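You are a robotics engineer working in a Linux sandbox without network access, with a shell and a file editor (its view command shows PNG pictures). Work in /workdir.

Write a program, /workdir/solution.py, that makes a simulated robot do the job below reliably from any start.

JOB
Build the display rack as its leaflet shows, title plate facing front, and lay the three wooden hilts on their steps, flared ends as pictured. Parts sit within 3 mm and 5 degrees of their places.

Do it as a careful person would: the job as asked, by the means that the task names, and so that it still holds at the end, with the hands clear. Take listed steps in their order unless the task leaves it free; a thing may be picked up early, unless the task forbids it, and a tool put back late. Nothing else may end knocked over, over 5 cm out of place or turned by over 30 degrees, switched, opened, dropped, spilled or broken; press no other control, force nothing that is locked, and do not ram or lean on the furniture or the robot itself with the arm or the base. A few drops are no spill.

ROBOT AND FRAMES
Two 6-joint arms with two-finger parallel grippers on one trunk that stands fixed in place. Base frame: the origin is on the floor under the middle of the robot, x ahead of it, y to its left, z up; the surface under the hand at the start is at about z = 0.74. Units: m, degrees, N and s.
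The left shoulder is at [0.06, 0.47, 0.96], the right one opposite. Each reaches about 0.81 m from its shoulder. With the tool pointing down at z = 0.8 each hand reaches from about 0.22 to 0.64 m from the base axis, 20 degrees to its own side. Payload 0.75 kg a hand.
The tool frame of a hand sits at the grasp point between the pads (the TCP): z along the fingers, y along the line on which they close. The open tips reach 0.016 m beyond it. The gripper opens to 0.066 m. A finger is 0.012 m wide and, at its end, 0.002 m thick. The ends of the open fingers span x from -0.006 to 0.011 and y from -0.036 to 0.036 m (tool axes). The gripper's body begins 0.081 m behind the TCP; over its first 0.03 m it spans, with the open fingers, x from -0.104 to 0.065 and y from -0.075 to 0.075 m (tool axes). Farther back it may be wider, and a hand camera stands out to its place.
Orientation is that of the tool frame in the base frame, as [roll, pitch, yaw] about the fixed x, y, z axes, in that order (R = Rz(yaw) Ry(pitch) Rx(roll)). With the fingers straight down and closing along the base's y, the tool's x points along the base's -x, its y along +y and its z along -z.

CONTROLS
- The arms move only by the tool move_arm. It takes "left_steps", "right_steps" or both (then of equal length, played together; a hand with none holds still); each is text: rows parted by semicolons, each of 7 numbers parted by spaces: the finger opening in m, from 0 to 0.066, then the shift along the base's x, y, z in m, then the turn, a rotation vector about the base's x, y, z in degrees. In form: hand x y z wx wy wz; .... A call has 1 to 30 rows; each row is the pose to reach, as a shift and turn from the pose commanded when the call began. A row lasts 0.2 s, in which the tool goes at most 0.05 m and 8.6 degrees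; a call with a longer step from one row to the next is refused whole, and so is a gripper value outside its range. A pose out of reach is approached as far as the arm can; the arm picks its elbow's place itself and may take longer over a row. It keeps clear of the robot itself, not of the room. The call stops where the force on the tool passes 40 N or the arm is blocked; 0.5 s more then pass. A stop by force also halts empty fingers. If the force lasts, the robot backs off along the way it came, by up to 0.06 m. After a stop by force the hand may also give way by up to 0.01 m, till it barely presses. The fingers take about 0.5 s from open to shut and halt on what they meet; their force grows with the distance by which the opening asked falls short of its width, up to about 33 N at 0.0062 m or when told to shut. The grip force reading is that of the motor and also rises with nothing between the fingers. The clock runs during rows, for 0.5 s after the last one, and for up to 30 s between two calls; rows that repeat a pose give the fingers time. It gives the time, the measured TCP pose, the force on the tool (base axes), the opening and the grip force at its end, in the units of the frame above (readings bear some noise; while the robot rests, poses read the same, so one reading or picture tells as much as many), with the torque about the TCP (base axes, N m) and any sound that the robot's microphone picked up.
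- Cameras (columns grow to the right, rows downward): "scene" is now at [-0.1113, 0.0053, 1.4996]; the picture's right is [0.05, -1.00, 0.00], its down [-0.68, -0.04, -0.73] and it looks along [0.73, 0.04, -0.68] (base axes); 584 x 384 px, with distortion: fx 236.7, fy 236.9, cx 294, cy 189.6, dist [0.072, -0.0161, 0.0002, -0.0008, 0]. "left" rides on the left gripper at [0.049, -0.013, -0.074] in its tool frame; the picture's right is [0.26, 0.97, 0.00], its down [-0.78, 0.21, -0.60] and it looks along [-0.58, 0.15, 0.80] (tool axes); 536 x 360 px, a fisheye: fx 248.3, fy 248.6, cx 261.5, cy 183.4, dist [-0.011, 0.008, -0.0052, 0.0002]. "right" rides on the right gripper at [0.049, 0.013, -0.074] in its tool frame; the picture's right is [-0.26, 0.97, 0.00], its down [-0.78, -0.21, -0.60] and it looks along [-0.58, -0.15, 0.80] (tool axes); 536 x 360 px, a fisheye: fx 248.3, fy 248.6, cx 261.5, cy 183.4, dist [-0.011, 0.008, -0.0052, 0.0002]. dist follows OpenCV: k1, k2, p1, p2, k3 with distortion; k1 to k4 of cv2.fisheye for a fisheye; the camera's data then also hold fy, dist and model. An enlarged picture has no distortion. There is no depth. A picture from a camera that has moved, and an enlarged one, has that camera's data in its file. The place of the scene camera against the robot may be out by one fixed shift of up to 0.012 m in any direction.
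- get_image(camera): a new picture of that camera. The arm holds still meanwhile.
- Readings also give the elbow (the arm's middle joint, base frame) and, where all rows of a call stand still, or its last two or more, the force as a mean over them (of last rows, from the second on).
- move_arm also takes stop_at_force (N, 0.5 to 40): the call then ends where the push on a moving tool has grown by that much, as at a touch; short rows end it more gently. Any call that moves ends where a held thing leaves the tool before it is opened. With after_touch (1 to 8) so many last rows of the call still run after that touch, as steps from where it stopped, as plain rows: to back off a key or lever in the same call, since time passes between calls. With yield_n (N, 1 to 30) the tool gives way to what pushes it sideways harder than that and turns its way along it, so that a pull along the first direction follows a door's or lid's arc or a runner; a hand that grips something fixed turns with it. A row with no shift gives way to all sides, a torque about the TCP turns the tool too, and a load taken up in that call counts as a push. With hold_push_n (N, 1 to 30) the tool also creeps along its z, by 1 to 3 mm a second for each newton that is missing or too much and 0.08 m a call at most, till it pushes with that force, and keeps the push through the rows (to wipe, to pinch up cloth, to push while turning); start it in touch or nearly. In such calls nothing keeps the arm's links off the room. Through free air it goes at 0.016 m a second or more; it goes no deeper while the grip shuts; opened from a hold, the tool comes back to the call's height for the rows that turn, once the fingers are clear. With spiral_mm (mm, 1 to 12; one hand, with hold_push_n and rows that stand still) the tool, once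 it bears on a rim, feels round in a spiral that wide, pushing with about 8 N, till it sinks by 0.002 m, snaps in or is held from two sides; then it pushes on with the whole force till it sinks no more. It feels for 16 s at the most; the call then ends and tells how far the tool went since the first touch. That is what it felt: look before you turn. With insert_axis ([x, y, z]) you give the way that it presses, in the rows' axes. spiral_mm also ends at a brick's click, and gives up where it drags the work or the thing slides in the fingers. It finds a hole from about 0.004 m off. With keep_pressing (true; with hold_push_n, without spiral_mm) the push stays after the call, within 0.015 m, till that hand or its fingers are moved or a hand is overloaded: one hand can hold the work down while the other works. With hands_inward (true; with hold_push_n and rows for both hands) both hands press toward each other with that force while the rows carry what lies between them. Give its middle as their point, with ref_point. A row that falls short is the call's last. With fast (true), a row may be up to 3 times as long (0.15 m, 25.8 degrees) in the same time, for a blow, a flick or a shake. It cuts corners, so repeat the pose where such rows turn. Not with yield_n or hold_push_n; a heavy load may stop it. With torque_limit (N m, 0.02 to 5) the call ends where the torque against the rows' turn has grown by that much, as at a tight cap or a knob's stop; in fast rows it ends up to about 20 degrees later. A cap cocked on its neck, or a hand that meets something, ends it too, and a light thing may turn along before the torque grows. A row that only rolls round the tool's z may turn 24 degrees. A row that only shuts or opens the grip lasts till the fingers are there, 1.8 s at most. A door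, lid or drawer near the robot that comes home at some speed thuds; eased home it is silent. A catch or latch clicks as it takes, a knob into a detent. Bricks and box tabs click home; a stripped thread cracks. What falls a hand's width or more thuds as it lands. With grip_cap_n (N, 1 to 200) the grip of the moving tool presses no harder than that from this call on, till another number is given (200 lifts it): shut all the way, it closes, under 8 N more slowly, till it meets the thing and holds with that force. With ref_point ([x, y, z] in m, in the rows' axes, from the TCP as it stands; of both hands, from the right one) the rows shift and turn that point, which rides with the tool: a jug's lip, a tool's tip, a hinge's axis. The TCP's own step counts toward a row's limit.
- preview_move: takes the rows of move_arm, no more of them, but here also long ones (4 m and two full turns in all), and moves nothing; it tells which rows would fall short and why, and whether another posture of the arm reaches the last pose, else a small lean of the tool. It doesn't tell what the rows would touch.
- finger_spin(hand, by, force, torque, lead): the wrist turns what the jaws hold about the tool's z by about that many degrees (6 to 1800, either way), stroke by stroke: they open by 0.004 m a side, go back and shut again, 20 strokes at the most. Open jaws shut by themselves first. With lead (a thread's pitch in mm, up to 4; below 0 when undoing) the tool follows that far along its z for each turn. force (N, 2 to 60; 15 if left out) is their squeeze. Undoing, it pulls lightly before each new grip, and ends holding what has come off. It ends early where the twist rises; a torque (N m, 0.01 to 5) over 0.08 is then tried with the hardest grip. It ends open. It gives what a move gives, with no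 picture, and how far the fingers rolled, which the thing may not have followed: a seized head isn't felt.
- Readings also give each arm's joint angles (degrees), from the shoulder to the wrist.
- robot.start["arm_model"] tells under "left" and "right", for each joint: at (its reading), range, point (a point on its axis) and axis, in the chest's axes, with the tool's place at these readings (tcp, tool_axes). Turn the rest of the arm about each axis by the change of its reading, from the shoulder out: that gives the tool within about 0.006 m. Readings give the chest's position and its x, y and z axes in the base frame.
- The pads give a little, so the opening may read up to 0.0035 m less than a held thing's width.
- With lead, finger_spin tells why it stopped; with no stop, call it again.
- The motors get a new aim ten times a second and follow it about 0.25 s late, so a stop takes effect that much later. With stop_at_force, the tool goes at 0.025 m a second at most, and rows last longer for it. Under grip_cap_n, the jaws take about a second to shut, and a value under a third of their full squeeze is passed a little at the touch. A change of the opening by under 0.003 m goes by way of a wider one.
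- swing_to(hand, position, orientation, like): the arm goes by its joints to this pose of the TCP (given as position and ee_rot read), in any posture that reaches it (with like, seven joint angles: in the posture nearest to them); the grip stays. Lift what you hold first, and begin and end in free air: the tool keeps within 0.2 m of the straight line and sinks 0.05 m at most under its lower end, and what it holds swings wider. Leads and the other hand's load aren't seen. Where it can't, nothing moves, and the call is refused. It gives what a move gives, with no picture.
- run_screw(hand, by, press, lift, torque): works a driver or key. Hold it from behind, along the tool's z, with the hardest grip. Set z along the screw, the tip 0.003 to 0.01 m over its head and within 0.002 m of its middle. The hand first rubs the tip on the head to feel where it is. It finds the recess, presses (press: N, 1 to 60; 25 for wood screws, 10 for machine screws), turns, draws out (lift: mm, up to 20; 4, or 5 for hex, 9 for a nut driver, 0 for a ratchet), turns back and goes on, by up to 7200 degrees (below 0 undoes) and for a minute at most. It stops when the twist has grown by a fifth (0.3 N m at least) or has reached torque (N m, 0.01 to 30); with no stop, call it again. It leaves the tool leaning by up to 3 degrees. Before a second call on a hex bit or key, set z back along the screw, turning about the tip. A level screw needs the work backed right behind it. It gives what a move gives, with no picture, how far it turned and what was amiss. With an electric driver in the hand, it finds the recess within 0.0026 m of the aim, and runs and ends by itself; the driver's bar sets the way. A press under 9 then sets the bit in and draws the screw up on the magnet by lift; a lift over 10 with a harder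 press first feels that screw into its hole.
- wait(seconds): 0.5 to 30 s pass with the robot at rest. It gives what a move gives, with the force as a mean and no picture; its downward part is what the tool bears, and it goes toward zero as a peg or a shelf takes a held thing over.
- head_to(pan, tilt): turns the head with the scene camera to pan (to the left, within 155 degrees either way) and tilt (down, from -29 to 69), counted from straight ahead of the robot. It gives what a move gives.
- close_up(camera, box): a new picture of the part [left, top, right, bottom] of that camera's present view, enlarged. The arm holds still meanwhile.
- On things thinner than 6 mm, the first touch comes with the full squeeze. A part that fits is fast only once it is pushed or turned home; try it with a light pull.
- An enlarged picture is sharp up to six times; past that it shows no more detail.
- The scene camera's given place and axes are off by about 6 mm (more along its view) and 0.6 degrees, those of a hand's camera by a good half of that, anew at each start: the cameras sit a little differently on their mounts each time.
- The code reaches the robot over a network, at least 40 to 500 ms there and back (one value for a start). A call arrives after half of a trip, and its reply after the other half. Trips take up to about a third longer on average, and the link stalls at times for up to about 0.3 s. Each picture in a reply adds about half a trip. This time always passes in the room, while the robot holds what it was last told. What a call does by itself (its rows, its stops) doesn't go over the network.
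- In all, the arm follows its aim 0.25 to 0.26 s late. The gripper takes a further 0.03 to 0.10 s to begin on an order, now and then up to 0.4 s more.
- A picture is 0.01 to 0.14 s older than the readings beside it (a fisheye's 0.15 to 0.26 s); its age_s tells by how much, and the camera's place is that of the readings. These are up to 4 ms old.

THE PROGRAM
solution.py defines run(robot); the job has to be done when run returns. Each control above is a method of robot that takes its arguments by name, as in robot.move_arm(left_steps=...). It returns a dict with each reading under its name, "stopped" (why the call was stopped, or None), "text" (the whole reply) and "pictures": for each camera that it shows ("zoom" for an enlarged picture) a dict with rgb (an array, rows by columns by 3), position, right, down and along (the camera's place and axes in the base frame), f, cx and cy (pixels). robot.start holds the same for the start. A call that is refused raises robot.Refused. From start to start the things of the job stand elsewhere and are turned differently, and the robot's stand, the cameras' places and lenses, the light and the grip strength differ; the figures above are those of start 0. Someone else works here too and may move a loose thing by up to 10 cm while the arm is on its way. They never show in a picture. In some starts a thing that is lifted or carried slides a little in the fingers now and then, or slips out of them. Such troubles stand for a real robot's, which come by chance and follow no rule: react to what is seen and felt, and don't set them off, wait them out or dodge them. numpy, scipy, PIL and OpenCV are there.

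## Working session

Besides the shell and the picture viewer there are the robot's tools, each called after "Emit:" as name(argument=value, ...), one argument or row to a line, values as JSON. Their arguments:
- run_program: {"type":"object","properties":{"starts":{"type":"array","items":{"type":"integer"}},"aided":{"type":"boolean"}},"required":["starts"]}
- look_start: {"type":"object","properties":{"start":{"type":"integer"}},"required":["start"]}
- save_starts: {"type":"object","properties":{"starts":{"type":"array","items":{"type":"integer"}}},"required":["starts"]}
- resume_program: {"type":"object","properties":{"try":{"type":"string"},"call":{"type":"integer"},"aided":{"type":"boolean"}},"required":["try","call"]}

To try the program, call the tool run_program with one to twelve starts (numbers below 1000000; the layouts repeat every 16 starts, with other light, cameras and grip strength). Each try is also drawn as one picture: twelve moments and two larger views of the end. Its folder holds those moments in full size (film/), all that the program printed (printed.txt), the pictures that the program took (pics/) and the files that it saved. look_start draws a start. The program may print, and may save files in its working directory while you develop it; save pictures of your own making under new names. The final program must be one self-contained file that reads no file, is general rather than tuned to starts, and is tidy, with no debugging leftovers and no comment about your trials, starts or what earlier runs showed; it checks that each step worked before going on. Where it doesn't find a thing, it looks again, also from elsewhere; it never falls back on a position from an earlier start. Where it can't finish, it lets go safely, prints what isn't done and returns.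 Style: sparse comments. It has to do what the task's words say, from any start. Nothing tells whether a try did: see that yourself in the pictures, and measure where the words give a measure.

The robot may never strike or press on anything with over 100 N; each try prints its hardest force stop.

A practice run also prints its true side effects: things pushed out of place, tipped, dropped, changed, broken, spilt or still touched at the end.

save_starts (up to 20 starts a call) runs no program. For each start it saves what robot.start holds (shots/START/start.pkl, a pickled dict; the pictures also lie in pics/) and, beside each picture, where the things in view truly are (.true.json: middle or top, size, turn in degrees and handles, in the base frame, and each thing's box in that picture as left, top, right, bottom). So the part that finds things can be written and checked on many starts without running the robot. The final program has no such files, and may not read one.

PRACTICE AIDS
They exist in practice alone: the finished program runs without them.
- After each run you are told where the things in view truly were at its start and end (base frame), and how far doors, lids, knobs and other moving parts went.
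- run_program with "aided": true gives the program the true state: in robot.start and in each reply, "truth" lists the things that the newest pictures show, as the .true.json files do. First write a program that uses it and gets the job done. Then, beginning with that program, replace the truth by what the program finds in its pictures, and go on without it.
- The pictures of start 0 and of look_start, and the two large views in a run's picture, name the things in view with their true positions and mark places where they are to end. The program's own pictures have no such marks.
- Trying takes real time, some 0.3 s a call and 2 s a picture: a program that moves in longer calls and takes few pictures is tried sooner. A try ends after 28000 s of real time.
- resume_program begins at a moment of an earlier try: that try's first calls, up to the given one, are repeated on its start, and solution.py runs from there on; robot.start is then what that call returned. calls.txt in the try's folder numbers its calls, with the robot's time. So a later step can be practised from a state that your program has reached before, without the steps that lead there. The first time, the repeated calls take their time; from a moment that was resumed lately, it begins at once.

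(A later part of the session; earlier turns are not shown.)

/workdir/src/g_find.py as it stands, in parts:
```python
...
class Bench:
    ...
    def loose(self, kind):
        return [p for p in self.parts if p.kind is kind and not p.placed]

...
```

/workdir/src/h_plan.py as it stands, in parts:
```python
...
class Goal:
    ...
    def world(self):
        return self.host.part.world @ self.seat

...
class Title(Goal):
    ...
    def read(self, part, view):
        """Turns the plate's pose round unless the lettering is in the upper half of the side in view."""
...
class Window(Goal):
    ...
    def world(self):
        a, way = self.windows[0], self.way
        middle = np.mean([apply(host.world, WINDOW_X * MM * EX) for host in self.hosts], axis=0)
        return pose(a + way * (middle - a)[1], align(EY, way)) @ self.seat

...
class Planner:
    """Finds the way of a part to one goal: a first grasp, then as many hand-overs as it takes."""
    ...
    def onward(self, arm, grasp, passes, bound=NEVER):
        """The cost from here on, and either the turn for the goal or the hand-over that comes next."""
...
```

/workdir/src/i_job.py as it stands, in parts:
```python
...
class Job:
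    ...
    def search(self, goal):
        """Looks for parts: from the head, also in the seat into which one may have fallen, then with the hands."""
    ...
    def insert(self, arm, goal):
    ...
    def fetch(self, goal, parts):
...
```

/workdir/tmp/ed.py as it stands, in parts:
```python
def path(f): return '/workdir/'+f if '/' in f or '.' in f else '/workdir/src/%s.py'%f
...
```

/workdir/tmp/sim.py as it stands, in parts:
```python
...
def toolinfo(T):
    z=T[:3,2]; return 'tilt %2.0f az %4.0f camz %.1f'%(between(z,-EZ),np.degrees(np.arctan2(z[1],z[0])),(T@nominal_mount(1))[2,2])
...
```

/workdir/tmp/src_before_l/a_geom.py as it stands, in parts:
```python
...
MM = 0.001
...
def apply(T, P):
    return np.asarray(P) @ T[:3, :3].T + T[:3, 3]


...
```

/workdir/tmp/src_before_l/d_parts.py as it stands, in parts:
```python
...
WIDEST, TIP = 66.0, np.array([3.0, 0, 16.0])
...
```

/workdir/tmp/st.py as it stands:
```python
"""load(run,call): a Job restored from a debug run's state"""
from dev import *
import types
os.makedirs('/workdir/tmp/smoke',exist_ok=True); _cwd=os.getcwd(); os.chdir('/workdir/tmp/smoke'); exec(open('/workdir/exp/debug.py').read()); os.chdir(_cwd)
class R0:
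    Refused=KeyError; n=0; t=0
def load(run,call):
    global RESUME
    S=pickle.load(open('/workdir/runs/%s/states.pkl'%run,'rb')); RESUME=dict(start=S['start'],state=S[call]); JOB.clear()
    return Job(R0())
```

```bash
cd /workdir; cat src/f_kinds.py; cat tmp/t4.py; cat tmp/t4.txt
```

```text
# ---------------------------------------------------------------- sorts of parts

class Grasp:
    """The tool's pose in a part's frame. One that is askew becomes the square one if the part turns in the fingers."""

    def __init__(self, T, width, cost=0.0, square=None):
        self.T, self.width, self.cost, self.square = T, width, cost, square or self
        self.opening = min(width + 14, WIDEST)

    def turned(self, S):
        return Grasp(S @ self.T, self.width, self.cost)

    def open_fingers(self, *distances):
        return [finger for mm in distances for finger in fingers_at(backed(self.T, mm), self.opening)]


def pinching(point, R, depth):
    return pose(point, R) @ at(-TIP[0], 0, depth - TIP[2])


def backed(T, mm):
    return T @ at(0, 0, -mm)


class Kind:
    """How a part looks, how it can lie and where it can be pinched.

    colour: brightness range, redness and greenness, as logarithms against the mat.
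    turns: the rotations that leave it the same. downs: directions that can point down at rest.
    pinches: point, closing axis, width, how far the tips pass the point, and cost.
    blind: an axis along which it is hard to make out. notch: where a fingertip gets a hold on it.
    """

    def __init__(self, name, count, shape, colour, turns, downs, pinches, homes=(), blind=(0, 0, 0), notch=None):
        self.name, self.count, self.shape, self.colour = name, count, shape, colour
        self.downs, self.pinches, self.homes, self.blind = downs, pinches, homes, blind
        self.turns = [pose(R=R) for R in turns]
        self.centre = (shape.points.min(0) + shape.points.max(0)) / 2
        self.radius = np.linalg.norm(shape.points - self.centre, axis=1).max()
        self.pitch = np.clip(self.radius / 25, 1.4 * MM, 3 * MM)
        self.notch, self.last_seen = self.centre if notch is None else notch * MM, np.array([0, 0.35, 0])

    def grasps(self):
        found, own, turns = [], Obstacles(self.shape.solids), np.array(self.turns)
        for (point, axis, width, depth, cost), flip, k in itertools.product(self.pinches, SIDES, range(24)):
            z = rot(axis, 15 * k) @ align(np.round(axis), axis) @ np.roll(np.round(axis), 1)
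            R = np.c_[np.cross(flip * axis, z), flip * axis, z]
            T = pinching(np.array(point) * MM, R, depth)
            sight = unit(self.centre - apply(T, nominal_mount(0)[:3, 3]))
            grasp = Grasp(T, width, cost + 6 * max(abs(sight @ self.blind) - 0.6, 0))
            hand = fingers_at(T, width + 2) + grasp.open_fingers(12) + [(T, PALM_SHAPES[1])]
            twins = turns @ T
            if not any(np.abs(twins - g.T).max((1, 2)).min() < 1e-4 for g in found) and own.clearance(hand, MM, 0) > 0:
                found.append(grasp)
        return found

    def resting(self, R):
        return pose(-(R @ self.centre) * [1, 1, 0] - EZ * (self.shape.points @ R[2]).min(), R)

    def rests(self, downs):
        """Poses on the plane z = 0, turned in steps that the edge search can bridge."""
        poses = []
        for down in map(unit, downs):
            period = 360 / sum(np.allclose(S[:3, :3] @ down, down) for S in self.turns)
            count = int(np.ceil(np.radians(period) * self.radius / (3.2 * self.pitch))) if period > 20 else 1
            R = align(down, -EZ) if down[2] < 0.99 else rot(EX, 180)
            poses += [self.resting(rot(EZ, period * k / count) @ R) for k in range(count)]
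        return poses

    def leanings(self):
        """More directions that may point down where the part leans on something."""
        if self.radius > 0.05:
            return [unit(d) + 0.17 * e for d in self.downs for e in (EX, -EX, EZ, -EZ) if abs(unit(d) @ e) < 0.5]
        z, turn = 1 - (np.arange(70) + 0.5) / 35, np.arange(70) * 2.39996
        found = list(map(unit, self.downs))
        for d in np.c_[np.sqrt(1 - z * z) * np.cos(turn), np.sqrt(1 - z * z) * np.sin(turn), z]:
            if min(between(S[:3, :3] @ d, other) for other in found for S in self.turns) > 15:
                found.append(d)
        return found[len(self.downs):]

    def likeness(self, rgb, mat):
        """From 0 to 1: how like this part's colour each pixel is."""
        r, g, b = np.moveaxis(np.log((rgb + 6) / (np.float32(mat) + 6)), -1, 0)
        low, high, red, green = self.colour
        light = (r + g + b) / 3
        off = ((light - np.clip(light, low, high)) / 0.2) ** 2 + ((r - b - red) / 0.26) ** 2
        return np.exp(-0.5 * (off + ((g - (r + b) / 2 - green) / 0.14) ** 2) ** 2)


def sorts():
    def about(axis, count):
        return [rot(axis, 360 * k / count) for k in range(count)]

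    def hilt(colour, look, x):
        return Kind(colour + " hilt", 1, hilt_shape(), look, about(EZ, 24), [(1, 0, -0.02)],
                    [((0, 0, -3), EY, 33, 9, 0), ((0, 0, 23), EY, 33, 7, 4)],
                    [at(x, -310, 22) @ pose(R=rot(EX, 90 * s)) for s in SIDES])

    black = (-2.5, -0.75, -0.42, -0.04)
    upright = Kind("upright", 2, upright_shape(), (-0.25, 0.7, -0.04, 0.02), about(EZ, 1), [-EZ, EY, -EY],
                   [((8, 0, 38), EY, 19, 4, 0), ((-15, 0, 25), EY, 19, 4, 0.8), ((42, 0, 70), EY, 19, 4, 1.2),
                    ((-50, 0, 15), EY, 19, 4, 3.0), ((55, 0, 20), EY, 19, 4, 2.0),
                    ((50, 0, 72), EX, 50, 4, 3.0), ((-52, 0, 15), EZ, 30, 4, 3.0)],
                   [at(57.5, y, 16) for y in (215, 285)])
    flips = about(EZ, 2) + [rot(EX, 180), rot(EY, 180)]
    across = [(EY, 24, 3, 0), (EZ, 13.6, 3, 0.5)]
    for s in SIDES:
        across += [(rot(EX, 15 * s) @ EY, 25.2, 0.5, 14), (rot(EX, 27 * s) @ EY, 25.6, 6, 9)]
    rail = Kind("rail", 1, rail_shape(), (-0.4, 0.4, 0.33, 0.02), flips, [-EZ, EY],
                [((s, 0, 0), axis, width, depth, cost + (s / 90) ** 2) for s in (0, 28, 42, 60, 78, 104)
                 for axis, width, depth, cost in across], [at(112.5, -305, 16.8, 90)], notch=RAIL_HOLE * EX)
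    peg = Kind("peg", 2, peg_shape(), black, about(EZ, 24), [-EZ, (1, 0, 0.09), EZ],
               [((0, 0, 53), EY, 14.8, 4, 0), ((0, 0, 36.5), EY, 11.3, 4, 0), ((0, 0, 22.5), EY, 20.8, 4, 1.5),
                ((0, 0, 10), EY, 7.2, 3, 0.8)])
    saddle = Kind("saddle", 6, saddle_shape(), black, about(EZ, 2), [-EZ, EY, EZ, EX, (0.684, 0, -0.73)],
                  [((0, 0, 4), EY, 16, 2, 0), ((14, 0, 7), EY, 16, 3, 0.4), ((0, 0, 10), EX, 42, 3, 0.4),
                   ((0, 0, -6), EY, 9, 2, 1.0)] + [((18, 3.5 * j, 10), EZ, 20.2, 2, 1.5) for j in SIDES]
                  + [((17, 0, 9), rot(EZ, 15 * j) @ EY, 17, 2, 9) for j in SIDES], blind=EX)
    plate = Kind("title plate", 1, plate_shape(), (-0.8, 0.7, 0.5, 0.2), about(EZ, 1), [-EZ, EX],
                 [((0, y, 15 + k * z), EX, 2.9, 3, abs(y) / 27) for y, z in ((0, 5), (27, 4), (-27, 4)) for k in SIDES]
                 + [((0, 20 * j, 15), EZ, 30, 0.7, 1.0) for j in SIDES], [at(-152.5, 0, 0.5)])
    return [upright, rail, peg, saddle, plate, hilt("cream", (0.15, 0.9, -0.12, 0.0), -47.5),
            hilt("red", (-0.8, 0.1, 0.6, -0.32), 27.5), hilt("brown", (-0.9, -0.25, 0.02, -0.09), -122.5)]
import sys,re; sys.path.insert(0,'tmp')
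from st import *
for run in ('032_start57','032_start41'):
    n=int(re.search(r'state (\d+) left saddle of step 3',open('runs/%s/trace.txt'%run).read()).group(1))
    j=load(run,n); g=j.goals[8]; arm=j.arms[1]; P=Planner(j.bench,j.arms,g); print(run,n,np.degrees(arm.error[6:12]).round(1),(arm.error[:3]*1000).round())
    for gr in g.kind.grasps:
      for S in g.kind.turns:
        T=g.world@S@gr.T; q=arm.solve(T,0)
        if q is not None and T[2,2]<0.1:
            room=P.scene.clearance(arm.hand(T,gr.opening-4))*1000
            if room>-3: print('  %.1f'%P.placing(arm,gr,[S])[0],(apply(S@gr.T,TIP*MM)*1000).round(),toolinfo(T),np.degrees(q).round(),'room %.1f'%room)
```

```bash
cd /workdir; sleep 45; cat tmp/t4.txt; cat tmp/smoke0.txt | tail
```

```text
032_start57 243 [-0.5  0.1  0.2 -0.4 -0.7 -3. ] [ 1.  8. 10.]
  16.6 [-15.  -0.   8.] tilt 75 az  -14 camz 0.4 [  45.   59.   57. -105.   32.  119.] room 3.7
  17.2 [-15.  -1.   9.] tilt 90 az  -14 camz 0.6 [  45.   65.   58. -132.   44.  143.] room 2.7
  12.4 [-15.  -0.   8.] tilt 75 az  -14 camz -0.8 [  45.   60.   58. -107.   32.  -60.] room 3.2
032_start41 265 [-0.   0.2  0.1 -0.3 -0.6 -3.3] [-10.  -3.  15.]
  inf [-11.   0.   6.] tilt 75 az    0 camz 0.4 [ 48.  70.  36. -84.  47. 101.] room 3.1
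  16.5 [-15.  -0.   8.] tilt 75 az  -15 camz 0.4 [  44.   59.   58. -107.   31.  121.] room 3.7
  17.1 [-15.  -1.   9.] tilt 90 az  -15 camz 0.6 [  45.   64.   59. -133.   44.  146.] room 2.7
  12.4 [-15.  -0.   8.] tilt 75 az  -15 camz -0.8 [  44.   59.   59. -109.   31.  -56.] room 3.2
== layout 0
right upright     4.6s  34 L[tilt 30 az   -0 camz -0.4 bend 95 w19 p[ 8  0 37]] -> tilt 30 az   -0 camz -0.4 bend 0.64 wrist 1.06 room 30.0
left upright      3.9s  32 L[tilt 15 az   -0 camz -0.6 bend 89 w19 p[ 8  0 37]] -> tilt 15 az   -0 camz -0.6 bend 1.19 wrist 0.90 room 30.0
rail             10.3s 113 R[tilt 30 az   58 camz -0.4 bend 75 w24 p[28  0  0]] -> tilt 28 az   90 camz -0.4 bend 0.70 wrist 1.04 room 10.3 R[tilt 28 az   90 camz -0.4 bend 49 w24 p[-60   0   0]] -> tilt 30 az   90 camz -0.4 bend 0.79 wrist 0.99 room 19.3
right peg         9.6s  95 L[tilt 45 az   72 camz -1.0 bend 101 w15 p[ 0  1 52]] R[tilt 71 az   29 camz -0.3 bend 99 w11 p[ 0 -1 36]] -> tilt 60 az   90 camz -0.9 bend 1.06 wrist 0.90 room 5.8
left peg          4.1s  48 L[tilt 45 az   92 camz -1.0 bend 102 w11 p[ 0  1 36]] -> tilt 45 az  -90 camz -1.0 bend 1.27 wrist 0.93 room 5.0
right saddle 3    4.9s  42 L[tilt  1 az  -91 camz -0.8 bend 98 w16 p[-14   0   7]] -> tilt 30 az   -0 camz -1.0 bend 0.41 wrist 1.23 room 3.0
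right saddle 2    4.9s  46 L[tilt 30 az -160 camz -1.0 bend 87 w16 p[14  0  7]] -> tilt 30 az   -0 camz -1.0 bend 0.76 wrist 1.07 room 3.1
right saddle 1    3.7s  42 L[tilt 15 az  149 camz -0.9 bend 68 w16 p[-14   0   7]] -> tilt 15 az   -0 camz -0.9 bend 0.76 wrist 1.15 room 3.1
left saddle 3     4.8s  40 L[tilt 15 az    2 camz -0.6 bend 82 w42 p[ 0  0 10]] -> tilt 15 az  -90 camz -0.6 bend 0.83 wrist 1.23 room 5.0
```

```bash
cd /workdir; cat src/e_arm.py; cat tmp/sim.py
```

```text
# ---------------------------------------------------------------- one arm, calibrated by what its camera sees

FRICTION = np.radians([0.29, 0.28, 0.44, 0.12, 0.08, 0.22])
LOAD_FRICTION = np.radians([0, 0.073, 0, 0, 0, 0])
SAG = np.radians([0, 0.17, 0.2, 1.5, 0.8, 0])
WANDER, EMPTY = spread(0.6, 0.12), 0.9
DOWN = np.diag([-1.0, 1, -1])
FOREARM_SHAPE = Shape().block((-45, 45), (-35, 35), (-20, 310))
UPPER_ARM_SHAPE = Shape().block((-35, 85), (-40, 40), (0, 330))
HAND_POINTS = np.vstack([PALM_SHAPES[1].points, PALM_SHAPES[-1].points, FINGER_SHAPES[1].points + 0.02 * EY,
                         FINGER_SHAPES[-1].points - 0.02 * EY, [(0.04 * i, 0.04 * j, -HAND) for i, j in CORNERS]])


class Trouble(Exception):
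    pass


class Arm:
    """Poses are in the kit's frame. The error state holds base, joint, local and mount offsets."""

    def __init__(self, robot, side, arms):
        self.robot, self.side, self.name, self.arms = robot, side, "left" if side > 0 else "right", arms
        arms[side] = self
        start = robot.start
        self.chain = Chain(start["arm_model"][self.name], start["chest position"])
        self.base, self.mount = np.eye(4), nominal_mount(side)
        self.told = [offset(self.mount, inv(read_pose(start, self.name)) @ camera_pose(start["pictures"][self.name]))]
        self.mount_quality = 0.4
        self.error = np.zeros(24)
        self.doubt = np.diag(np.r_[spread(9, 0.7), np.radians(np.full(6, 1.6)), WANDER, spread(0.5, 0.3)] ** 2)
        self.camera = Frame()
        self.tool = Frame(inv(self.mount), self.camera, PALM_SHAPES[side])
        self.fingers = [Frame(None, self.tool, FINGER_SHAPES[s], grow=0.8 * MM) for s in SIDES]
        self.held, self.q, self.opening, self.astray = None, None, WIDEST, True
        self.bias, self.way = np.zeros(6), np.zeros(6)
        self.rest = self.solve(pose([0.2, 0.62 * side, 1.08], DOWN))
        self.read(start)
        self.whole = View(start["pictures"][self.name], self.camera)
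        self.calibrate(self.whole)
        self.anchor()

    # -- model

    def calibrate(self, view):
        """Finds the camera's place on the hand from the empty fingers."""
        fingers = [Frame(f.T, self.tool, f.shape) for f in self.fingers]
        self.tool.T = inv(nominal_mount(self.side))
        self.tool.expect(carried(spread(3, 0.4), self.tool.T))
        quality = Fit([view], fingers, fingers, [self.tool]).search().refine().quality()[0]
        if quality > self.mount_quality:
            self.mount, self.mount_quality = inv(self.tool.T), quality
        self.tool.T = inv(nudge(self.mount, self.error[18:]))
        self.place(self.q)

    def camera_at(self, q, error=None):
        e = self.error if error is None else error
        pivot = pose(self.chain.shoulder)
        base = self.base @ nudge(pivot, e[:6]) @ inv(pivot)
        return nudge(nudge(base @ self.chain.fk(q + e[6:12]), e[12:18]) @ self.mount, e[18:])

    def tool_at(self, q):
        return self.camera_at(q) @ self.tool.T

    def tool_for(self, X):
        """The tool's pose that puts the held part at X."""
        return X @ inv(self.held.T) @ self.tool.T

    def expect_held(self, sigma, T):
        """A prior for the held part about the point between the fingertips."""
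        return self.held.expect(carried(sigma, inv(self.tool.T @ pose(TIP * MM)) @ T), T)

    def solve(self, T, margin=0.05):
        """Joint readings that put the tool there, with the wrist well off its singular posture."""
        e, pivot = self.error, pose(self.chain.shoulder)
        base = self.base @ nudge(pivot, e[:6]) @ inv(pivot)
        for q in self.chain.solutions(inv(base) @ T @ inv(nudge(np.eye(4), e[12:18])), margin):
            if q[4] > 0.1 + 2 * margin and q[2] > 0.3 + 2 * margin:
                return q - e[6:12] if self.room(q - e[6:12]) > 0.4 * margin else None
        return None

    def room(self, q):
        """How much nearer to its own trunk the robot would let the hand come."""
        x, y, z = apply(self.chain.fk(q), HAND_POINTS).T / MM
        r = np.hypot(x - 60, np.abs(y) - 470)
        beside, above = np.array([x - 171, x - 140, r - 101, r - 29]), z - np.array([[816], [875], [872], [991]])
        return (np.maximum(beside, above).min() - 26) * MM

    def overlook(self, point):
        """Turns the rest pose so that the camera sees this point between the fingers."""
        place = apply(self.base, [0.21, 0.6 * self.side, 1.17])
        along = unit(point - place)
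        right = unit(np.cross(EZ, along))
        q = self.solve(pose(place, rot(right, 12) @ np.c_[right, np.cross(along, right), along]) @ self.tool.T)
        self.rest = self.rest if q is None else q

    @property
    def resting(self):
        return np.abs(self.q - self.rest).max() < 0.1

    def sensitivity(self):
        T = self.camera_at(self.q)
        return np.array([offset(T, self.camera_at(self.q, self.error + d)) for d in np.eye(24) * 1e-5]).T / 1e-5

    def place(self, q):
        if self.q is not None:
            keep = np.ones(24)
            keep[12:18] = np.exp(-np.linalg.norm(q - self.q) / 0.5)
            self.error, self.doubt = self.error * keep, self.doubt * np.outer(keep, keep)
            self.doubt[12:18, 12:18] += np.diag((1 - keep[12:18] ** 2) * WANDER ** 2)
        self.q, self.camera.T = q, self.camera_at(q)

    def predict(self):
        self.J = self.sensitivity()
        self.expected = self.J @ self.doubt @ self.J.T + np.diag(spread(0.15, 0.04) ** 2)
        return self.camera.expect(self.expected, self.camera_at(self.q))

    def learn(self):
        gain = self.doubt @ self.J.T @ np.linalg.inv(self.expected)
        self.error = self.error + gain @ offset(self.camera.mean, self.camera.T)
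        self.doubt = self.doubt - gain @ (self.expected - self.camera.cov) @ gain.T
        self.tool.T = inv(nudge(self.mount, self.error[18:]))

    def hand(self, T, opening):
        return fingers_at(T, opening) + [(T, self.tool.shape)]

    def limbs(self, q):
        upper = self.base[:3, :3] @ rz(self.chain.way * q[0]) @ ry(q[1])
        shoulder = apply(self.base, self.chain.shoulder)
        return [(pose(shoulder + upper @ UPPER_ARM, upper @ ry(q[2])), FOREARM_SHAPE),
                (pose(shoulder, upper), UPPER_ARM_SHAPE)]

    def body(self, q, opening=None):
        T = self.tool_at(q)
        load = [(T @ inv(self.tool.world) @ self.held.world, self.held.shape)] if self.held else []
        return self.hand(T, self.width if opening is None else opening) + load + self.limbs(q)

    # -- controls

    def read(self, reply):
        self.width = reply[self.name + "_grip_width"] / MM
        for s, finger in zip(SIDES, self.fingers):
            finger.T = at(0, s * self.width / 2, 0)
        self.place(self.chain.from_reading(reply[self.name + "_joint angles"], read_pose(reply, self.name)))

    def picture(self, focus=None):
        """A new view, enlarged round the focus if there is one. Its data tell where the joints have come to rest."""
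        if focus is None:
            picture = self.robot.get_image(camera=self.name)["pictures"][self.name]
        else:
            picture = self.robot.close_up(camera=self.name, box=self.whole.box(focus))["pictures"]["zoom"]
        read, nominal = self.chain.fk(self.q), nominal_mount(self.side)
        self.told.append(offset(nominal, inv(read) @ camera_pose(picture)))
        T = camera_pose(picture) @ inv(nudge(nominal, np.median(self.told, axis=0)))
        self.place(self.q + np.linalg.lstsq(self.chain.jacobian(self.q), offset(read, T), rcond=1e-3)[0])
        return View(picture, self.camera)

    def call(self, control, **arguments):
        try:
            reply = control(**arguments)
        except self.robot.Refused as refusal:
            self.astray = True
            raise Trouble("the %s arm refuses: %s" % (self.name, refusal))
        for arm in self.arms.values():
            arm.read(reply)
        return reply

    def anchor(self):
        """Makes the commanded pose a known one, where the arm is."""
        self.way = np.zeros(6)
        for lift in (0, 0.005, 0.015, 0.03):
            q = self.q + self.lead(self.q, self.way) - [0, lift, 0, 0, 0, 0]
            self.aim = np.clip(q, self.chain.low + 0.002, self.chain.high - 0.002)
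            T = self.chain.fk(self.aim)
            turn = Rotation.from_matrix(T[:3, :3]).as_euler("xyz", degrees=True)
            with contextlib.suppress(Trouble):
                self.call(self.robot.swing_to, hand=self.name, position=T[:3, 3].tolist(), orientation=turn.tolist(),
                          like=np.degrees(np.insert(self.aim, 2, 0)).tolist())
                self.astray = False
                return
        self.aim = self.q

    def send(self, aims, opening=None, **options):
        """Plays commanded joint angles as rows."""
        self.opening = self.opening if opening is None else opening
        for k in range(0, len(aims), 30):
            start, rows, batch = self.chain.fk(self.aim), [], aims[k:k + 30]
            for T in map(self.chain.fk, batch):
                row = np.r_[self.opening * MM, T[:3, 3] - start[:3, 3], np.degrees(logr(T[:3, :3] @ start[:3, :3].T))]
                rows.append(" ".join("%.6f" % v for v in row))
            reply = self.call(self.robot.move_arm, **{self.name + "_steps": ";".join(rows)}, **options)
            self.aim = batch[-1]
            if reply["stopped"] or "out of reach" in reply["text"]:
                self.anchor()
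                raise Trouble("the %s arm was stopped: %s" % (self.name, reply["stopped"] or "out of reach"))
            if self.held and self.width < EMPTY:
                raise Trouble("the %s slipped out" % self.held.name)

    def play(self, q):
        """The middle and the half width of the band in which a command leaves the joints standing."""
        T, axes, points = self.chain.links(q)
        weights = [(2, 7.8, blend(pose(points[1]), pose(points[2]), 0.75)[:3, 3]),
                   (3, 7.2, 0.38 * points[2] + 0.62 * points[3]), (6, 7.4, points[3] + 0.095 * T[:3, 2])]
        load = sum(w * (np.arange(6) < n) * np.cross(axes, p - points)[:, 2] for n, w, p in weights)
        return self.bias + SAG * load, FRICTION + LOAD_FRICTION * np.abs(load)

    def lead(self, q, way):
        """How far the command must lie from joints that last went that way."""
        middle, band = self.play(q)
        return middle + way * band

    def take_stock(self, since, learn=0.0):
        """Notes where in their play the joints stand."""
        middle, band = self.play(self.q)
        pull = self.aim - self.q - middle
        driven = np.trunc(self.way) * (self.q - since) > np.radians(0.1)
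        self.bias = np.clip(self.bias + learn * driven * (pull - self.way * band), -0.012, 0.012)
        self.way = np.where(driven, self.way, np.clip(pull / band, -1, 1))

    def follow(self, path, speed=1.0, rest=0, touching=False, **options):
        """Goes through joint readings, leading each joint by its friction and sag."""
        if self.astray:
            self.anchor()
        path = np.vstack([self.q, path])
        fine = np.vstack([np.linspace(a, b, 2 + int(np.abs(b - a).max() / 0.03))[1:] for a, b in zip(path, path[1:])])
        fine = np.vstack([self.q, fine])
        poses = [self.chain.fk(q) for q in fine]
        cost = [max(d / 0.036, a / 6.5) + 1e-6 for d, a in map(gap, poses, poses[1:])]
        cost = np.r_[0, np.cumsum(cost)] / speed
        s = np.linspace(0, 1, 2 + int(1.25 * cost[-1]))[1:]
        s = cost[-1] * (s - 0.4 * np.sin(2 * np.pi * s) / (2 * np.pi))
        farthest, since, aims = self.q, self.q, []
        for q in np.array([np.interp(s, cost, column) for column in fine.T]).T:
            farthest = np.where(np.trunc(self.way) * (q - farthest) > 0, q, farthest)
            turns = np.abs(q - farthest) > np.radians(0.04)
            self.way = np.where(turns, np.sign(q - farthest), self.way)
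            since, farthest = np.where(turns, farthest, since), np.where(turns, q, farthest)
            aims.append(q + self.lead(q, self.way))
        self.send(self.shorten(aims) + aims[-1:] * rest, **options)
        self.take_stock(since, 0 if touching else 0.3)

    def shorten(self, aims):
        rows = [self.aim]
        for aim in aims:
            d, a = gap(self.chain.fk(rows[-1]), self.chain.fk(aim))
            rows.extend(np.linspace(rows[-1], aim, 2 + int(max(d / 0.046, a / 8)))[1:])
        return rows[1:]

    def line(self, T, start=None):
        """Joint readings along a straight way of the tool, or None."""
        A = self.tool_at(self.q) if start is None else start
        d, a = gap(A, T)
        shares = np.linspace(0, 1, 2 + int(max(d / 0.012, a / 5)))[1:]
        path = [self.solve(blend(A, T, s), margin=0.0) for s in shares]
        if any(q is None for q in path) or np.abs(np.diff(path, axis=0)).max(initial=0) > 0.7:
            return None
        return path

    def glide(self, T, speed=0.4, **options):
        path = self.line(T)
        if path is None or np.abs(path[0] - self.q).max() > 0.7:
            raise Trouble("the %s arm can't get there in a straight line" % self.name)
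        self.follow(path, speed, **options)

    def motion(self, q, point):
        """How a point that rides with the tool shifts and turns by the joints."""
        T, axes, points = self.chain.links(q + self.error[6:12])
        R = self.base[:3, :3]
        local = apply(inv(self.tool_at(q)), point)
        return np.vstack([R @ np.cross(axes, apply(T, local) - points).T, R @ axes.T])

    def inch(self, point, targets, way):
        """Takes a point that rides with the tool through places nearby and returns where it is due.

        The command only shifts, since any turn of it makes the tool waver, and the joints' play is allowed for.
        """
        rng, aims, T = np.random.default_rng(0), [], self.chain.fk(self.aim)
        motion, band = self.motion(self.q, point)[:3], self.play(self.q)[1]
        rates = np.linalg.inv(self.chain.jacobian(self.aim))[:, :3] @ T[:3, :3].T
        for target in targets:
            plain = best = (target - point) @ self.base[:3, :3]
            for width in (1.5, 0.6, 0.2, 0.05):
                shifts = np.vstack([best, rng.normal(best, width * MM, (300, 3))])
                pull = self.way * band + shifts @ rates.T
                due = point + (pull - np.clip(pull, -band, band)) @ motion.T
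                miss = (due - target) @ (np.eye(3) - 0.7 * np.outer(way, way))
                k = np.argmin((miss ** 2).sum(1) + 0.01 * ((shifts - plain) ** 2).sum(1))
                best = shifts[k]
            T, point, self.way = shifted(T, best), due[k], np.clip(pull[k] / band, -1, 1)
            aims.append(min(self.chain.solutions(T, -0.05), key=lambda q: np.abs(q - self.aim).sum()))
        since = self.q
        self.send(aims)
        self.take_stock(since)
        return point

    def stir(self, point, due, way, moves):
        """Goes through small moves round the place where a blocked point is due, and back to the last command.

        The joints give alike, so the command leads each by its share of the load. Else the point would drift aside.
        """
        load, depth = way @ self.motion(self.q, point)[:3], way @ (due - point)
        T, push = shifted(self.tool_at(self.q), due - point - depth * way), depth * load / (load @ load)
        sense, last, aims = self.way, self.q, []
        for q in (self.solve(move @ T, margin=0.0) for move in moves):
            if q is not None:
                sense = np.where(np.abs(q - last) > np.radians(0.02), np.sign(q - last), sense)
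                aims, last = aims + [q + push + self.lead(q, sense)] * 2, q
        self.send(aims + [self.aim])

    def grip(self, opening):
        self.send([self.aim] * 2, opening)

    def relax(self):
        """Takes the push off what the tool bears on."""
        self.way = np.zeros(6)
        self.send(self.shorten([self.q + self.lead(self.q, self.way)]))

    def route(self, goal, obstacles, opening=None, margin=22 * MM):
        """Waypoints to the goal that keep clear: straight out of tight places, and over the top if need be."""
        def clearance(q):
            return obstacles.clearance(self.body(q, opening), min(self.room(q) + 4 * MM, 80 * MM), -6 * MM)

        def free(a, b):
            sweep, s = max(np.abs(b - a) @ [0.7, 0.7, 0.5, 0.25, 0.25, 0.12], 1e-6), 0.0
            while s < 1:
                room = clearance(a + s * (b - a))
                if room < need:
                    return False
                s += (room - need + 15 * MM) / sweep
            return True

        def exits(q):
            T, near = self.tool_at(q), clearance(q)
            inward = unit((apply(self.base, self.chain.shoulder) - T[:3, 3]) * [1, 1, 0])
            found = [([q], near)]
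            for length, way in itertools.product((0.04, 0.09, 0.16, 0.24), (EZ, -T[:3, 2], unit(EZ + inward))):
                path = self.line(shifted(T, length * way), T)
                if path is not None and np.abs(path[-1] - q).max() < 1.2:
                    rooms = [clearance(p) for p in path[::2] + path[-1:]]
                    if min(rooms) > min(near, margin) - 2.5 * MM:
                        found.append(([q] + path, rooms[-1]))
            return found

        starts, ends = exits(self.q), exits(goal)
        rng = np.random.default_rng(0)
        for need in (margin, margin / 2, margin / 5):
            pairs = list(itertools.product(*([path for path, room in ways if room > need] for ways in (starts, ends))))
            for a, b in sorted(pairs, key=lambda p: len(p[0]) + len(p[1]))[:40]:
                if free(a[-1], b[-1]):
                    return a[1:] + b[::-1]
            for _ in range(60 if pairs else 0):
                a, b = pairs[rng.integers(len(pairs))]
                via = (a[-1] + b[-1]) / 2 + rng.normal([0, -0.5, 0, 0, 0, 0], 0.35)
                via = np.clip(via, np.maximum(self.chain.low + 0.1, [-9, -9, 0.5, -9, 0.3, -9]), self.chain.high - 0.1)
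                if clearance(via) > need and free(a[-1], via) and free(via, b[-1]):
                    return a[1:] + [via] + b[::-1]
        raise Trouble("the %s arm finds no clear way" % self.name)
"""kinematic dry run of the job on the true layouts, no vision"""
from dev import *
import time
def truth(n):
    d=json.load(open('/workdir/shots/%d/pics/000_scene.true.json'%(n%16))); return d['things'] if isinstance(d,dict) else d
def toolinfo(T):
    z=T[:3,2]; return 'tilt %2.0f az %4.0f camz %.1f'%(between(z,-EZ),np.degrees(np.arctan2(z[1],z[0])),(T@nominal_mount(1))[2,2])
class Fake:
    def __init__(s,n):
        s.start=pickle.load(open('/workdir/shots/%d/start.pkl'%n,'rb')); s.t=0; s.calls=0; s.looks=0; s.worst=[]
        s.ch={k:Chain(s.start['arm_model'][k],s.start['chest position']) for k in ('left','right')}
        s.q={k:np.radians(np.array(s.start[k+'_joint angles'])[JOINTS]) for k in s.ch}; s.w={k:0.066 for k in s.ch}; s.catch={k:0 for k in s.ch}
    def reply(s):
        r={'stopped':None,'time':s.t,'text':''}; s.calls+=1
        for k in s.ch:
            T=s.ch[k].fk(s.q[k]); r[k+'_position']=T[:3,3]; r[k+'_ee_rot']=Rotation.from_matrix(T[:3,:3]).as_euler('xyz',degrees=True)
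            r[k+'_joint angles']=np.degrees(np.insert(s.q[k],2,0)); r[k+'_grip_width']=max(s.w[k],s.catch[k]); r[k+'_contact_force']=np.zeros(3)
        return r
    def swing_to(s,**k): s.q[k['hand']]=np.radians(np.array(k['like'])[JOINTS]); return s.reply()
    def move_arm(s,**k):
        for side in s.ch:
            if side+'_steps' in k:
                A=s.ch[side].fk(s.q[side]); rows=[np.array(r.split(),float) for r in k[side+'_steps'].split(';')]; s.t+=0.2*len(rows)+0.8
                for r in rows:
                    T=pose(A[:3,3]+r[1:4],rotv(np.radians(r[4:]))@A[:3,:3]); q=min(s.ch[side].solutions(T,-0.01),key=lambda q:np.abs(q-s.q[side]).sum(),default=None); s.w[side]=r[0]
                    if q is None or np.abs(q-s.q[side]).max()>0.8: print('   !! row unreachable/jump',side,None if q is None else np.degrees(q-s.q[side]))
                    if q is not None: s.q[side]=q
        return s.reply()
Arm.calibrate=lambda s,v:None
Arm.play=lambda s,q:(np.zeros(6),np.full(6,1e-9))
class F: views=[None]
def look(self,arm,parts=(),goal=None):
    r=getattr(self.robot,'r',self.robot); r.t+=0.5; r.looks+=1
    for p in parts:
        p.merit=0.8
        if getattr(p,'placed',0): continue
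        g=getattr(self,'seating',None)
        if g is not None and g.firm and p.parent is not None and g.error(p.world)[0]<0: p.T=inv(p.parent.world)@shifted(p.world,g.way*g.error(p.world)[0]*MM)
    return F
if os.environ.get('SMOKE'):
    real=Job.look; fake=look; SEEN={}
    def get_image(s,camera):
        p=dict(s.start['pictures'][camera]); T=s.ch[camera].fk(s.q[camera])@nominal_mount(1 if camera=='left' else -1)
        p.update(position=T[:3,3],right=T[:3,0],down=T[:3,1],along=T[:3,2]); return {'pictures':{camera:p},'text':''}
    def close_up(s,camera,box):
        p=s.start['pictures']['scene'] if camera=='scene' else get_image(s,camera)['pictures'][camera]; k=584/(box[2]-box[0])
        return {'pictures':{'zoom':dict(**{a:p[a] for a in('position','right','down','along')},rgb=p['rgb'],f=p['f']*k,cx=(p['cx']-box[0])*k,cy=(p['cy']-box[1])*k)},'text':''}
    Fake.get_image=get_image; Fake.close_up=close_up
    def look(self,arm,parts=(),goal=None):
        b=self.bench
        key=(goal and goal.name,len(parts))
        if key not in SEEN:
            fr=b.things+[b.head,arm.camera,arm.tool]; keep=[f.T for f in fr]; e=arm.error,arm.doubt,arm.q
            SEEN[key]=real(self,arm,parts,goal)
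            for f,T in zip(fr,keep): f.T=T
            arm.error,arm.doubt,arm.q=e
        fake(self,arm,parts,goal); return SEEN[key]
Job.look=look
def search(s,k):
    if not PUT: return
    k=getattr(k,'kind',k); p=PUT.pop(); LINE.append('PUT %s'%(p.centre*1000).round()); s.bench.parts.append(Part(k,shifted(p.world,-EZ*(p.shape.points@p.world[2,:3]+p.world[2,3]).min()),FLAT))
PUT=[]; _put=Job.put_down
def put(s,arm,g): p=arm.held; _put(s,arm,g); search(s,p.kind) if not PUT.append(p) else 0
Job.put_down=put
_rake=Job.rake
def rake(s,arm,part,ends):
    LINE.append('RAKE %s %s bend %s room %.1f'%(toolinfo(ends[0]),(apply(ends[0],TIP*MM)*1000).round(),[round(np.degrees(arm.solve(T,0)[2]-.196)) for T in ends],1000*s.bench.obstacles([part]).clearance([p for k in np.linspace(0,1,6) for p in arm.hand(blend(*ends,k),0)])))
    _rake(s,arm,part,ends); a,b=(apply(T,TIP*MM) for T in ends); u=unit((b-a)*[1,1,0]); loc=apply(inv(part.world),a+0.005*u)
    for _ in range(68):
        r=(apply(part.world,loc)-part.centre)*[1,1,0]; c=part.kind.radius*0.5; n=np.cross(EZ,r); f=np.linalg.solve(np.eye(3)+np.outer(n,n)/c**2,u*MM)
        part.T=pose(part.centre+f,rotv(EZ*(n@f)/c**2))@pose(-part.centre)@part.T
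    PUT.append(part); s.search(part.kind)
Job.rake=rake
Job.search=search
if not os.environ.get("SMOKE"): Title.read=lambda *a:None; Bench.close_up=lambda *a:None
else:
    _read=Title.read
    def read(s,p,v): T=p.T; _read(s,p,v); p.T=T
    Title.read=read
_close=Job.close_on
def close_on(self,arm,part,grasp):
    getattr(self.robot,'r',self.robot).catch[arm.name]=(grasp.square.width-1)*MM; _close(self,arm,part,grasp)
    LINE.append('%s[%s bend %.0f w%.0f p%s]'%(arm.name[0].upper(),toolinfo(arm.tool.world),np.degrees(arm.q[2]-.196),grasp.width,(apply(grasp.T,[0.003,0,0.013])*1000).round().astype(int)))
Job.close_on=close_on
_set=Job.set_in
def set_in(self,arm,goal):
    g=Grasp(inv(arm.held.world)@arm.tool.world,arm.width+1); T=goal.world@g.T; q=arm.solve(T,0)
    LINE.append('-> %s bend %.2f wrist %.2f room %.1f'%(toolinfo(T),q[2]-.2,q[4],self.obstacles(arm).clearance(arm.hand(T,g.opening-4))*1000))
    self.seating=goal; _set(self,arm,goal); self.seating=None
Job.set_in=set_in
if os.environ.get('SMOKE'):
    os.makedirs('tmp/smoke',exist_ok=True); os.chdir('tmp/smoke'); exec(open('/workdir/exp/debug.py').read())
def build(n):
    r=Fake(n); r.Refused=KeyError; r=Wrap(r) if os.environ.get('SMOKE') else r; j=Job(r); tr=truth(n); U=min([t['centre'] for t in tr if t['name']=='stepped upright'],key=lambda c:c[1]); O=np.array([U[0]-0.0575,U[1]-0.215,0.752])
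    K={k.name:k for k in j.bench.kinds}
    def add(name,R,c): k=K[name]; j.bench.parts.append(Part(k,pose(c-R@k.centre,R),FLAT))
    for t in tr:
        c=np.array(t['centre'])-O; n=t['name']; R=rot(EZ,t['yaw']+90)
        if n=='stepped upright': add('upright',np.eye(3),c)
        if n=='hilt saddle': add('saddle',R@rot(EX if t['tilt']>80 else EY,t['tilt']),c)
        if n=='locking peg': add('peg',R,c)
        if n=='oak tie rail': add('rail',rot(EZ,t['yaw']),c)
        if 'wooden hilt' in n: add(n.replace('wooden ',''),rot(EZ,t['yaw'])@rot(EY,90),c)
    if os.environ.get('HOME_RAIL'): j.bench.parts=[p for p in j.bench.parts if p.name!='rail']
    for k in j.bench.kinds:
        if j.bench.missing(k) and k.homes: j.bench.parts.append(Part(k,k.homes[0],FLAT))
    for a in j.arms.values(): a.follow([a.rest])
    for a in j.arms.values(): a.base=pose(-O); a.place(a.q); a.overlook(np.array([10,-40*a.side,80])*MM); a.follow([a.rest])
    p=r.start['pictures']['scene']; j.bench.head=Frame(pose(-O)@camera_pose(p)); j.bench.whole=View(p,j.bench.head)
    return j
if __name__=='__main__':
  for n in map(int,sys.argv[1:]):
    j=build(n); print('== layout',n)
    for g in j.goals:
        LINE=[]; t=time.time(); t0=j.robot.t
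        try: j.achieve(g)
        except Trouble as e: print('FAILED',e,LINE); break
        if g.name==os.environ.get('STOP'): j.goals[:]=j.goals[:j.goals.index(g)+1]
        print('%-16s %4.1fs %3.0f'%(g.name.replace(' of step','')[:16],time.time()-t,j.robot.t-t0),' '.join(LINE),flush=True)
    LINE=[]; [j.review(g) for g in j.goals if isinstance(g,Cradle) and g.part]; print('review',LINE)
    print('sim',j.robot.t,'calls',j.robot.calls,'looks',j.robot.looks)
```

```bash
cd /workdir; cat > tmp/t6.py <<'E'
import sys,re,time; sys.path.insert(0,'tmp')
from st import *
for run in ('032_start57','032_start41'):
    n=int(re.search(r'state (\d+) left saddle of step 3',open('runs/%s/trace.txt'%run).read()).group(1))
    j=load(run,n); g=j.goals[8]; P=Planner(j.bench,j.arms,g); t=time.time()
    arm,part,gr=P.fetch(j.bench.loose(g.kind))
    print(run,arm.name,(part.centre*1000).round(),(apply(gr.T,TIP*MM)*1000).round(),toolinfo(part.world@gr.T),gr.width,time.time()-t)
    for k in range(3):
        c,plan=P.onward(arm,gr,1)
        if plan is None: c,plan=P.onward(arm,gr,2)
        print('  cost',c,type(plan))
        if not isinstance(plan,tuple): break
        arm,gr=j.arms[-arm.side],plan[1]; print('  ->',arm.name,(apply(gr.T,TIP*MM)*1000).round(),gr.width)
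E
./py tmp/t6.py; tail -12 tmp/smoke0.txt
```

```text
032_start57 left [-150.  183.   15.] [-14.   0.   4.] tilt  1 az   83 camz -0.8 16 2.8021490573883057
  cost 19.194803588750194 <class 'tuple'>
  -> right [11.  0.  5.] 16
  cost 15.690888577362843 <class 'tuple'>
  -> left [-15.  -0.   8.] 17
  cost 12.432479505011214 <class 'numpy.ndarray'>
032_start41 left [-150.  183.   15.] [-14.   0.   4.] tilt  1 az   70 camz -0.8 16 3.5981812477111816
  cost 19.165892856338534 <class 'tuple'>
  -> right [11.  0.  5.] 16
  cost 15.654902307800228 <class 'tuple'>
  -> left [-15.  -0.   8.] 17
  cost 12.384743320690442 <class 'numpy.ndarray'>
left upright      3.9s  32 L[tilt 15 az   -0 camz -0.6 bend 89 w19 p[ 8  0 37]] -> tilt 15 az   -0 camz -0.6 bend 1.19 wrist 0.90 room 30.0
rail             10.3s 113 R[tilt 30 az   58 camz -0.4 bend 75 w24 p[28  0  0]] -> tilt 28 az   90 camz -0.4 bend 0.70 wrist 1.04 room 10.3 R[tilt 28 az   90 camz -0.4 bend 49 w24 p[-60   0   0]] -> tilt 30 az   90 camz -0.4 bend 0.79 wrist 0.99 room 19.3
right peg         9.6s  95 L[tilt 45 az   72 camz -1.0 bend 101 w15 p[ 0  1 52]] R[tilt 71 az   29 camz -0.3 bend 99 w11 p[ 0 -1 36]] -> tilt 60 az   90 camz -0.9 bend 1.06 wrist 0.90 room 5.8
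left peg          4.1s  48 L[tilt 45 az   92 camz -1.0 bend 102 w11 p[ 0  1 36]] -> tilt 45 az  -90 camz -1.0 bend 1.27 wrist 0.93 room 5.0
right saddle 3    4.9s  42 L[tilt  1 az  -91 camz -0.8 bend 98 w16 p[-14   0   7]] -> tilt 30 az   -0 camz -1.0 bend 0.41 wrist 1.23 room 3.0
right saddle 2    4.9s  46 L[tilt 30 az -160 camz -1.0 bend 87 w16 p[14  0  7]] -> tilt 30 az   -0 camz -1.0 bend 0.76 wrist 1.07 room 3.1
right saddle 1    3.7s  42 L[tilt 15 az  149 camz -0.9 bend 68 w16 p[-14   0   7]] -> tilt 15 az   -0 camz -0.9 bend 0.76 wrist 1.15 room 3.1
left saddle 3     4.8s  40 L[tilt 15 az    2 camz -0.6 bend 82 w42 p[ 0  0 10]] -> tilt 15 az  -90 camz -0.6 bend 0.83 wrist 1.23 room 5.0
left saddle 2     3.7s  39 L[tilt 12 az  173 camz -0.7 bend 115 w16 p[14  0  7]] -> tilt 15 az   -0 camz -0.6 bend 1.14 wrist 0.98 room 3.0
left saddle 1     3.6s  38 L[tilt 30 az    5 camz -1.0 bend 67 w16 p[-14   0   7]] -> tilt 30 az   -0 camz -1.0 bend 1.63 wrist 0.64 room 3.0
title plate       3.8s  48 L[tilt  0 az  -62 camz -0.8 bend 77 w3 p[ 0  0 20]] -> tilt  0 az   16 camz -0.8 bend 1.11 wrist 1.08 room 9.0
cream hilt        5.0s  32 R[tilt 30 az   90 camz -1.0 bend 105 w33 p[ 5  0 -6]] -> tilt 33 az   66 camz -0.9 bend 1.00 wrist 0.58 room 12.6
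```

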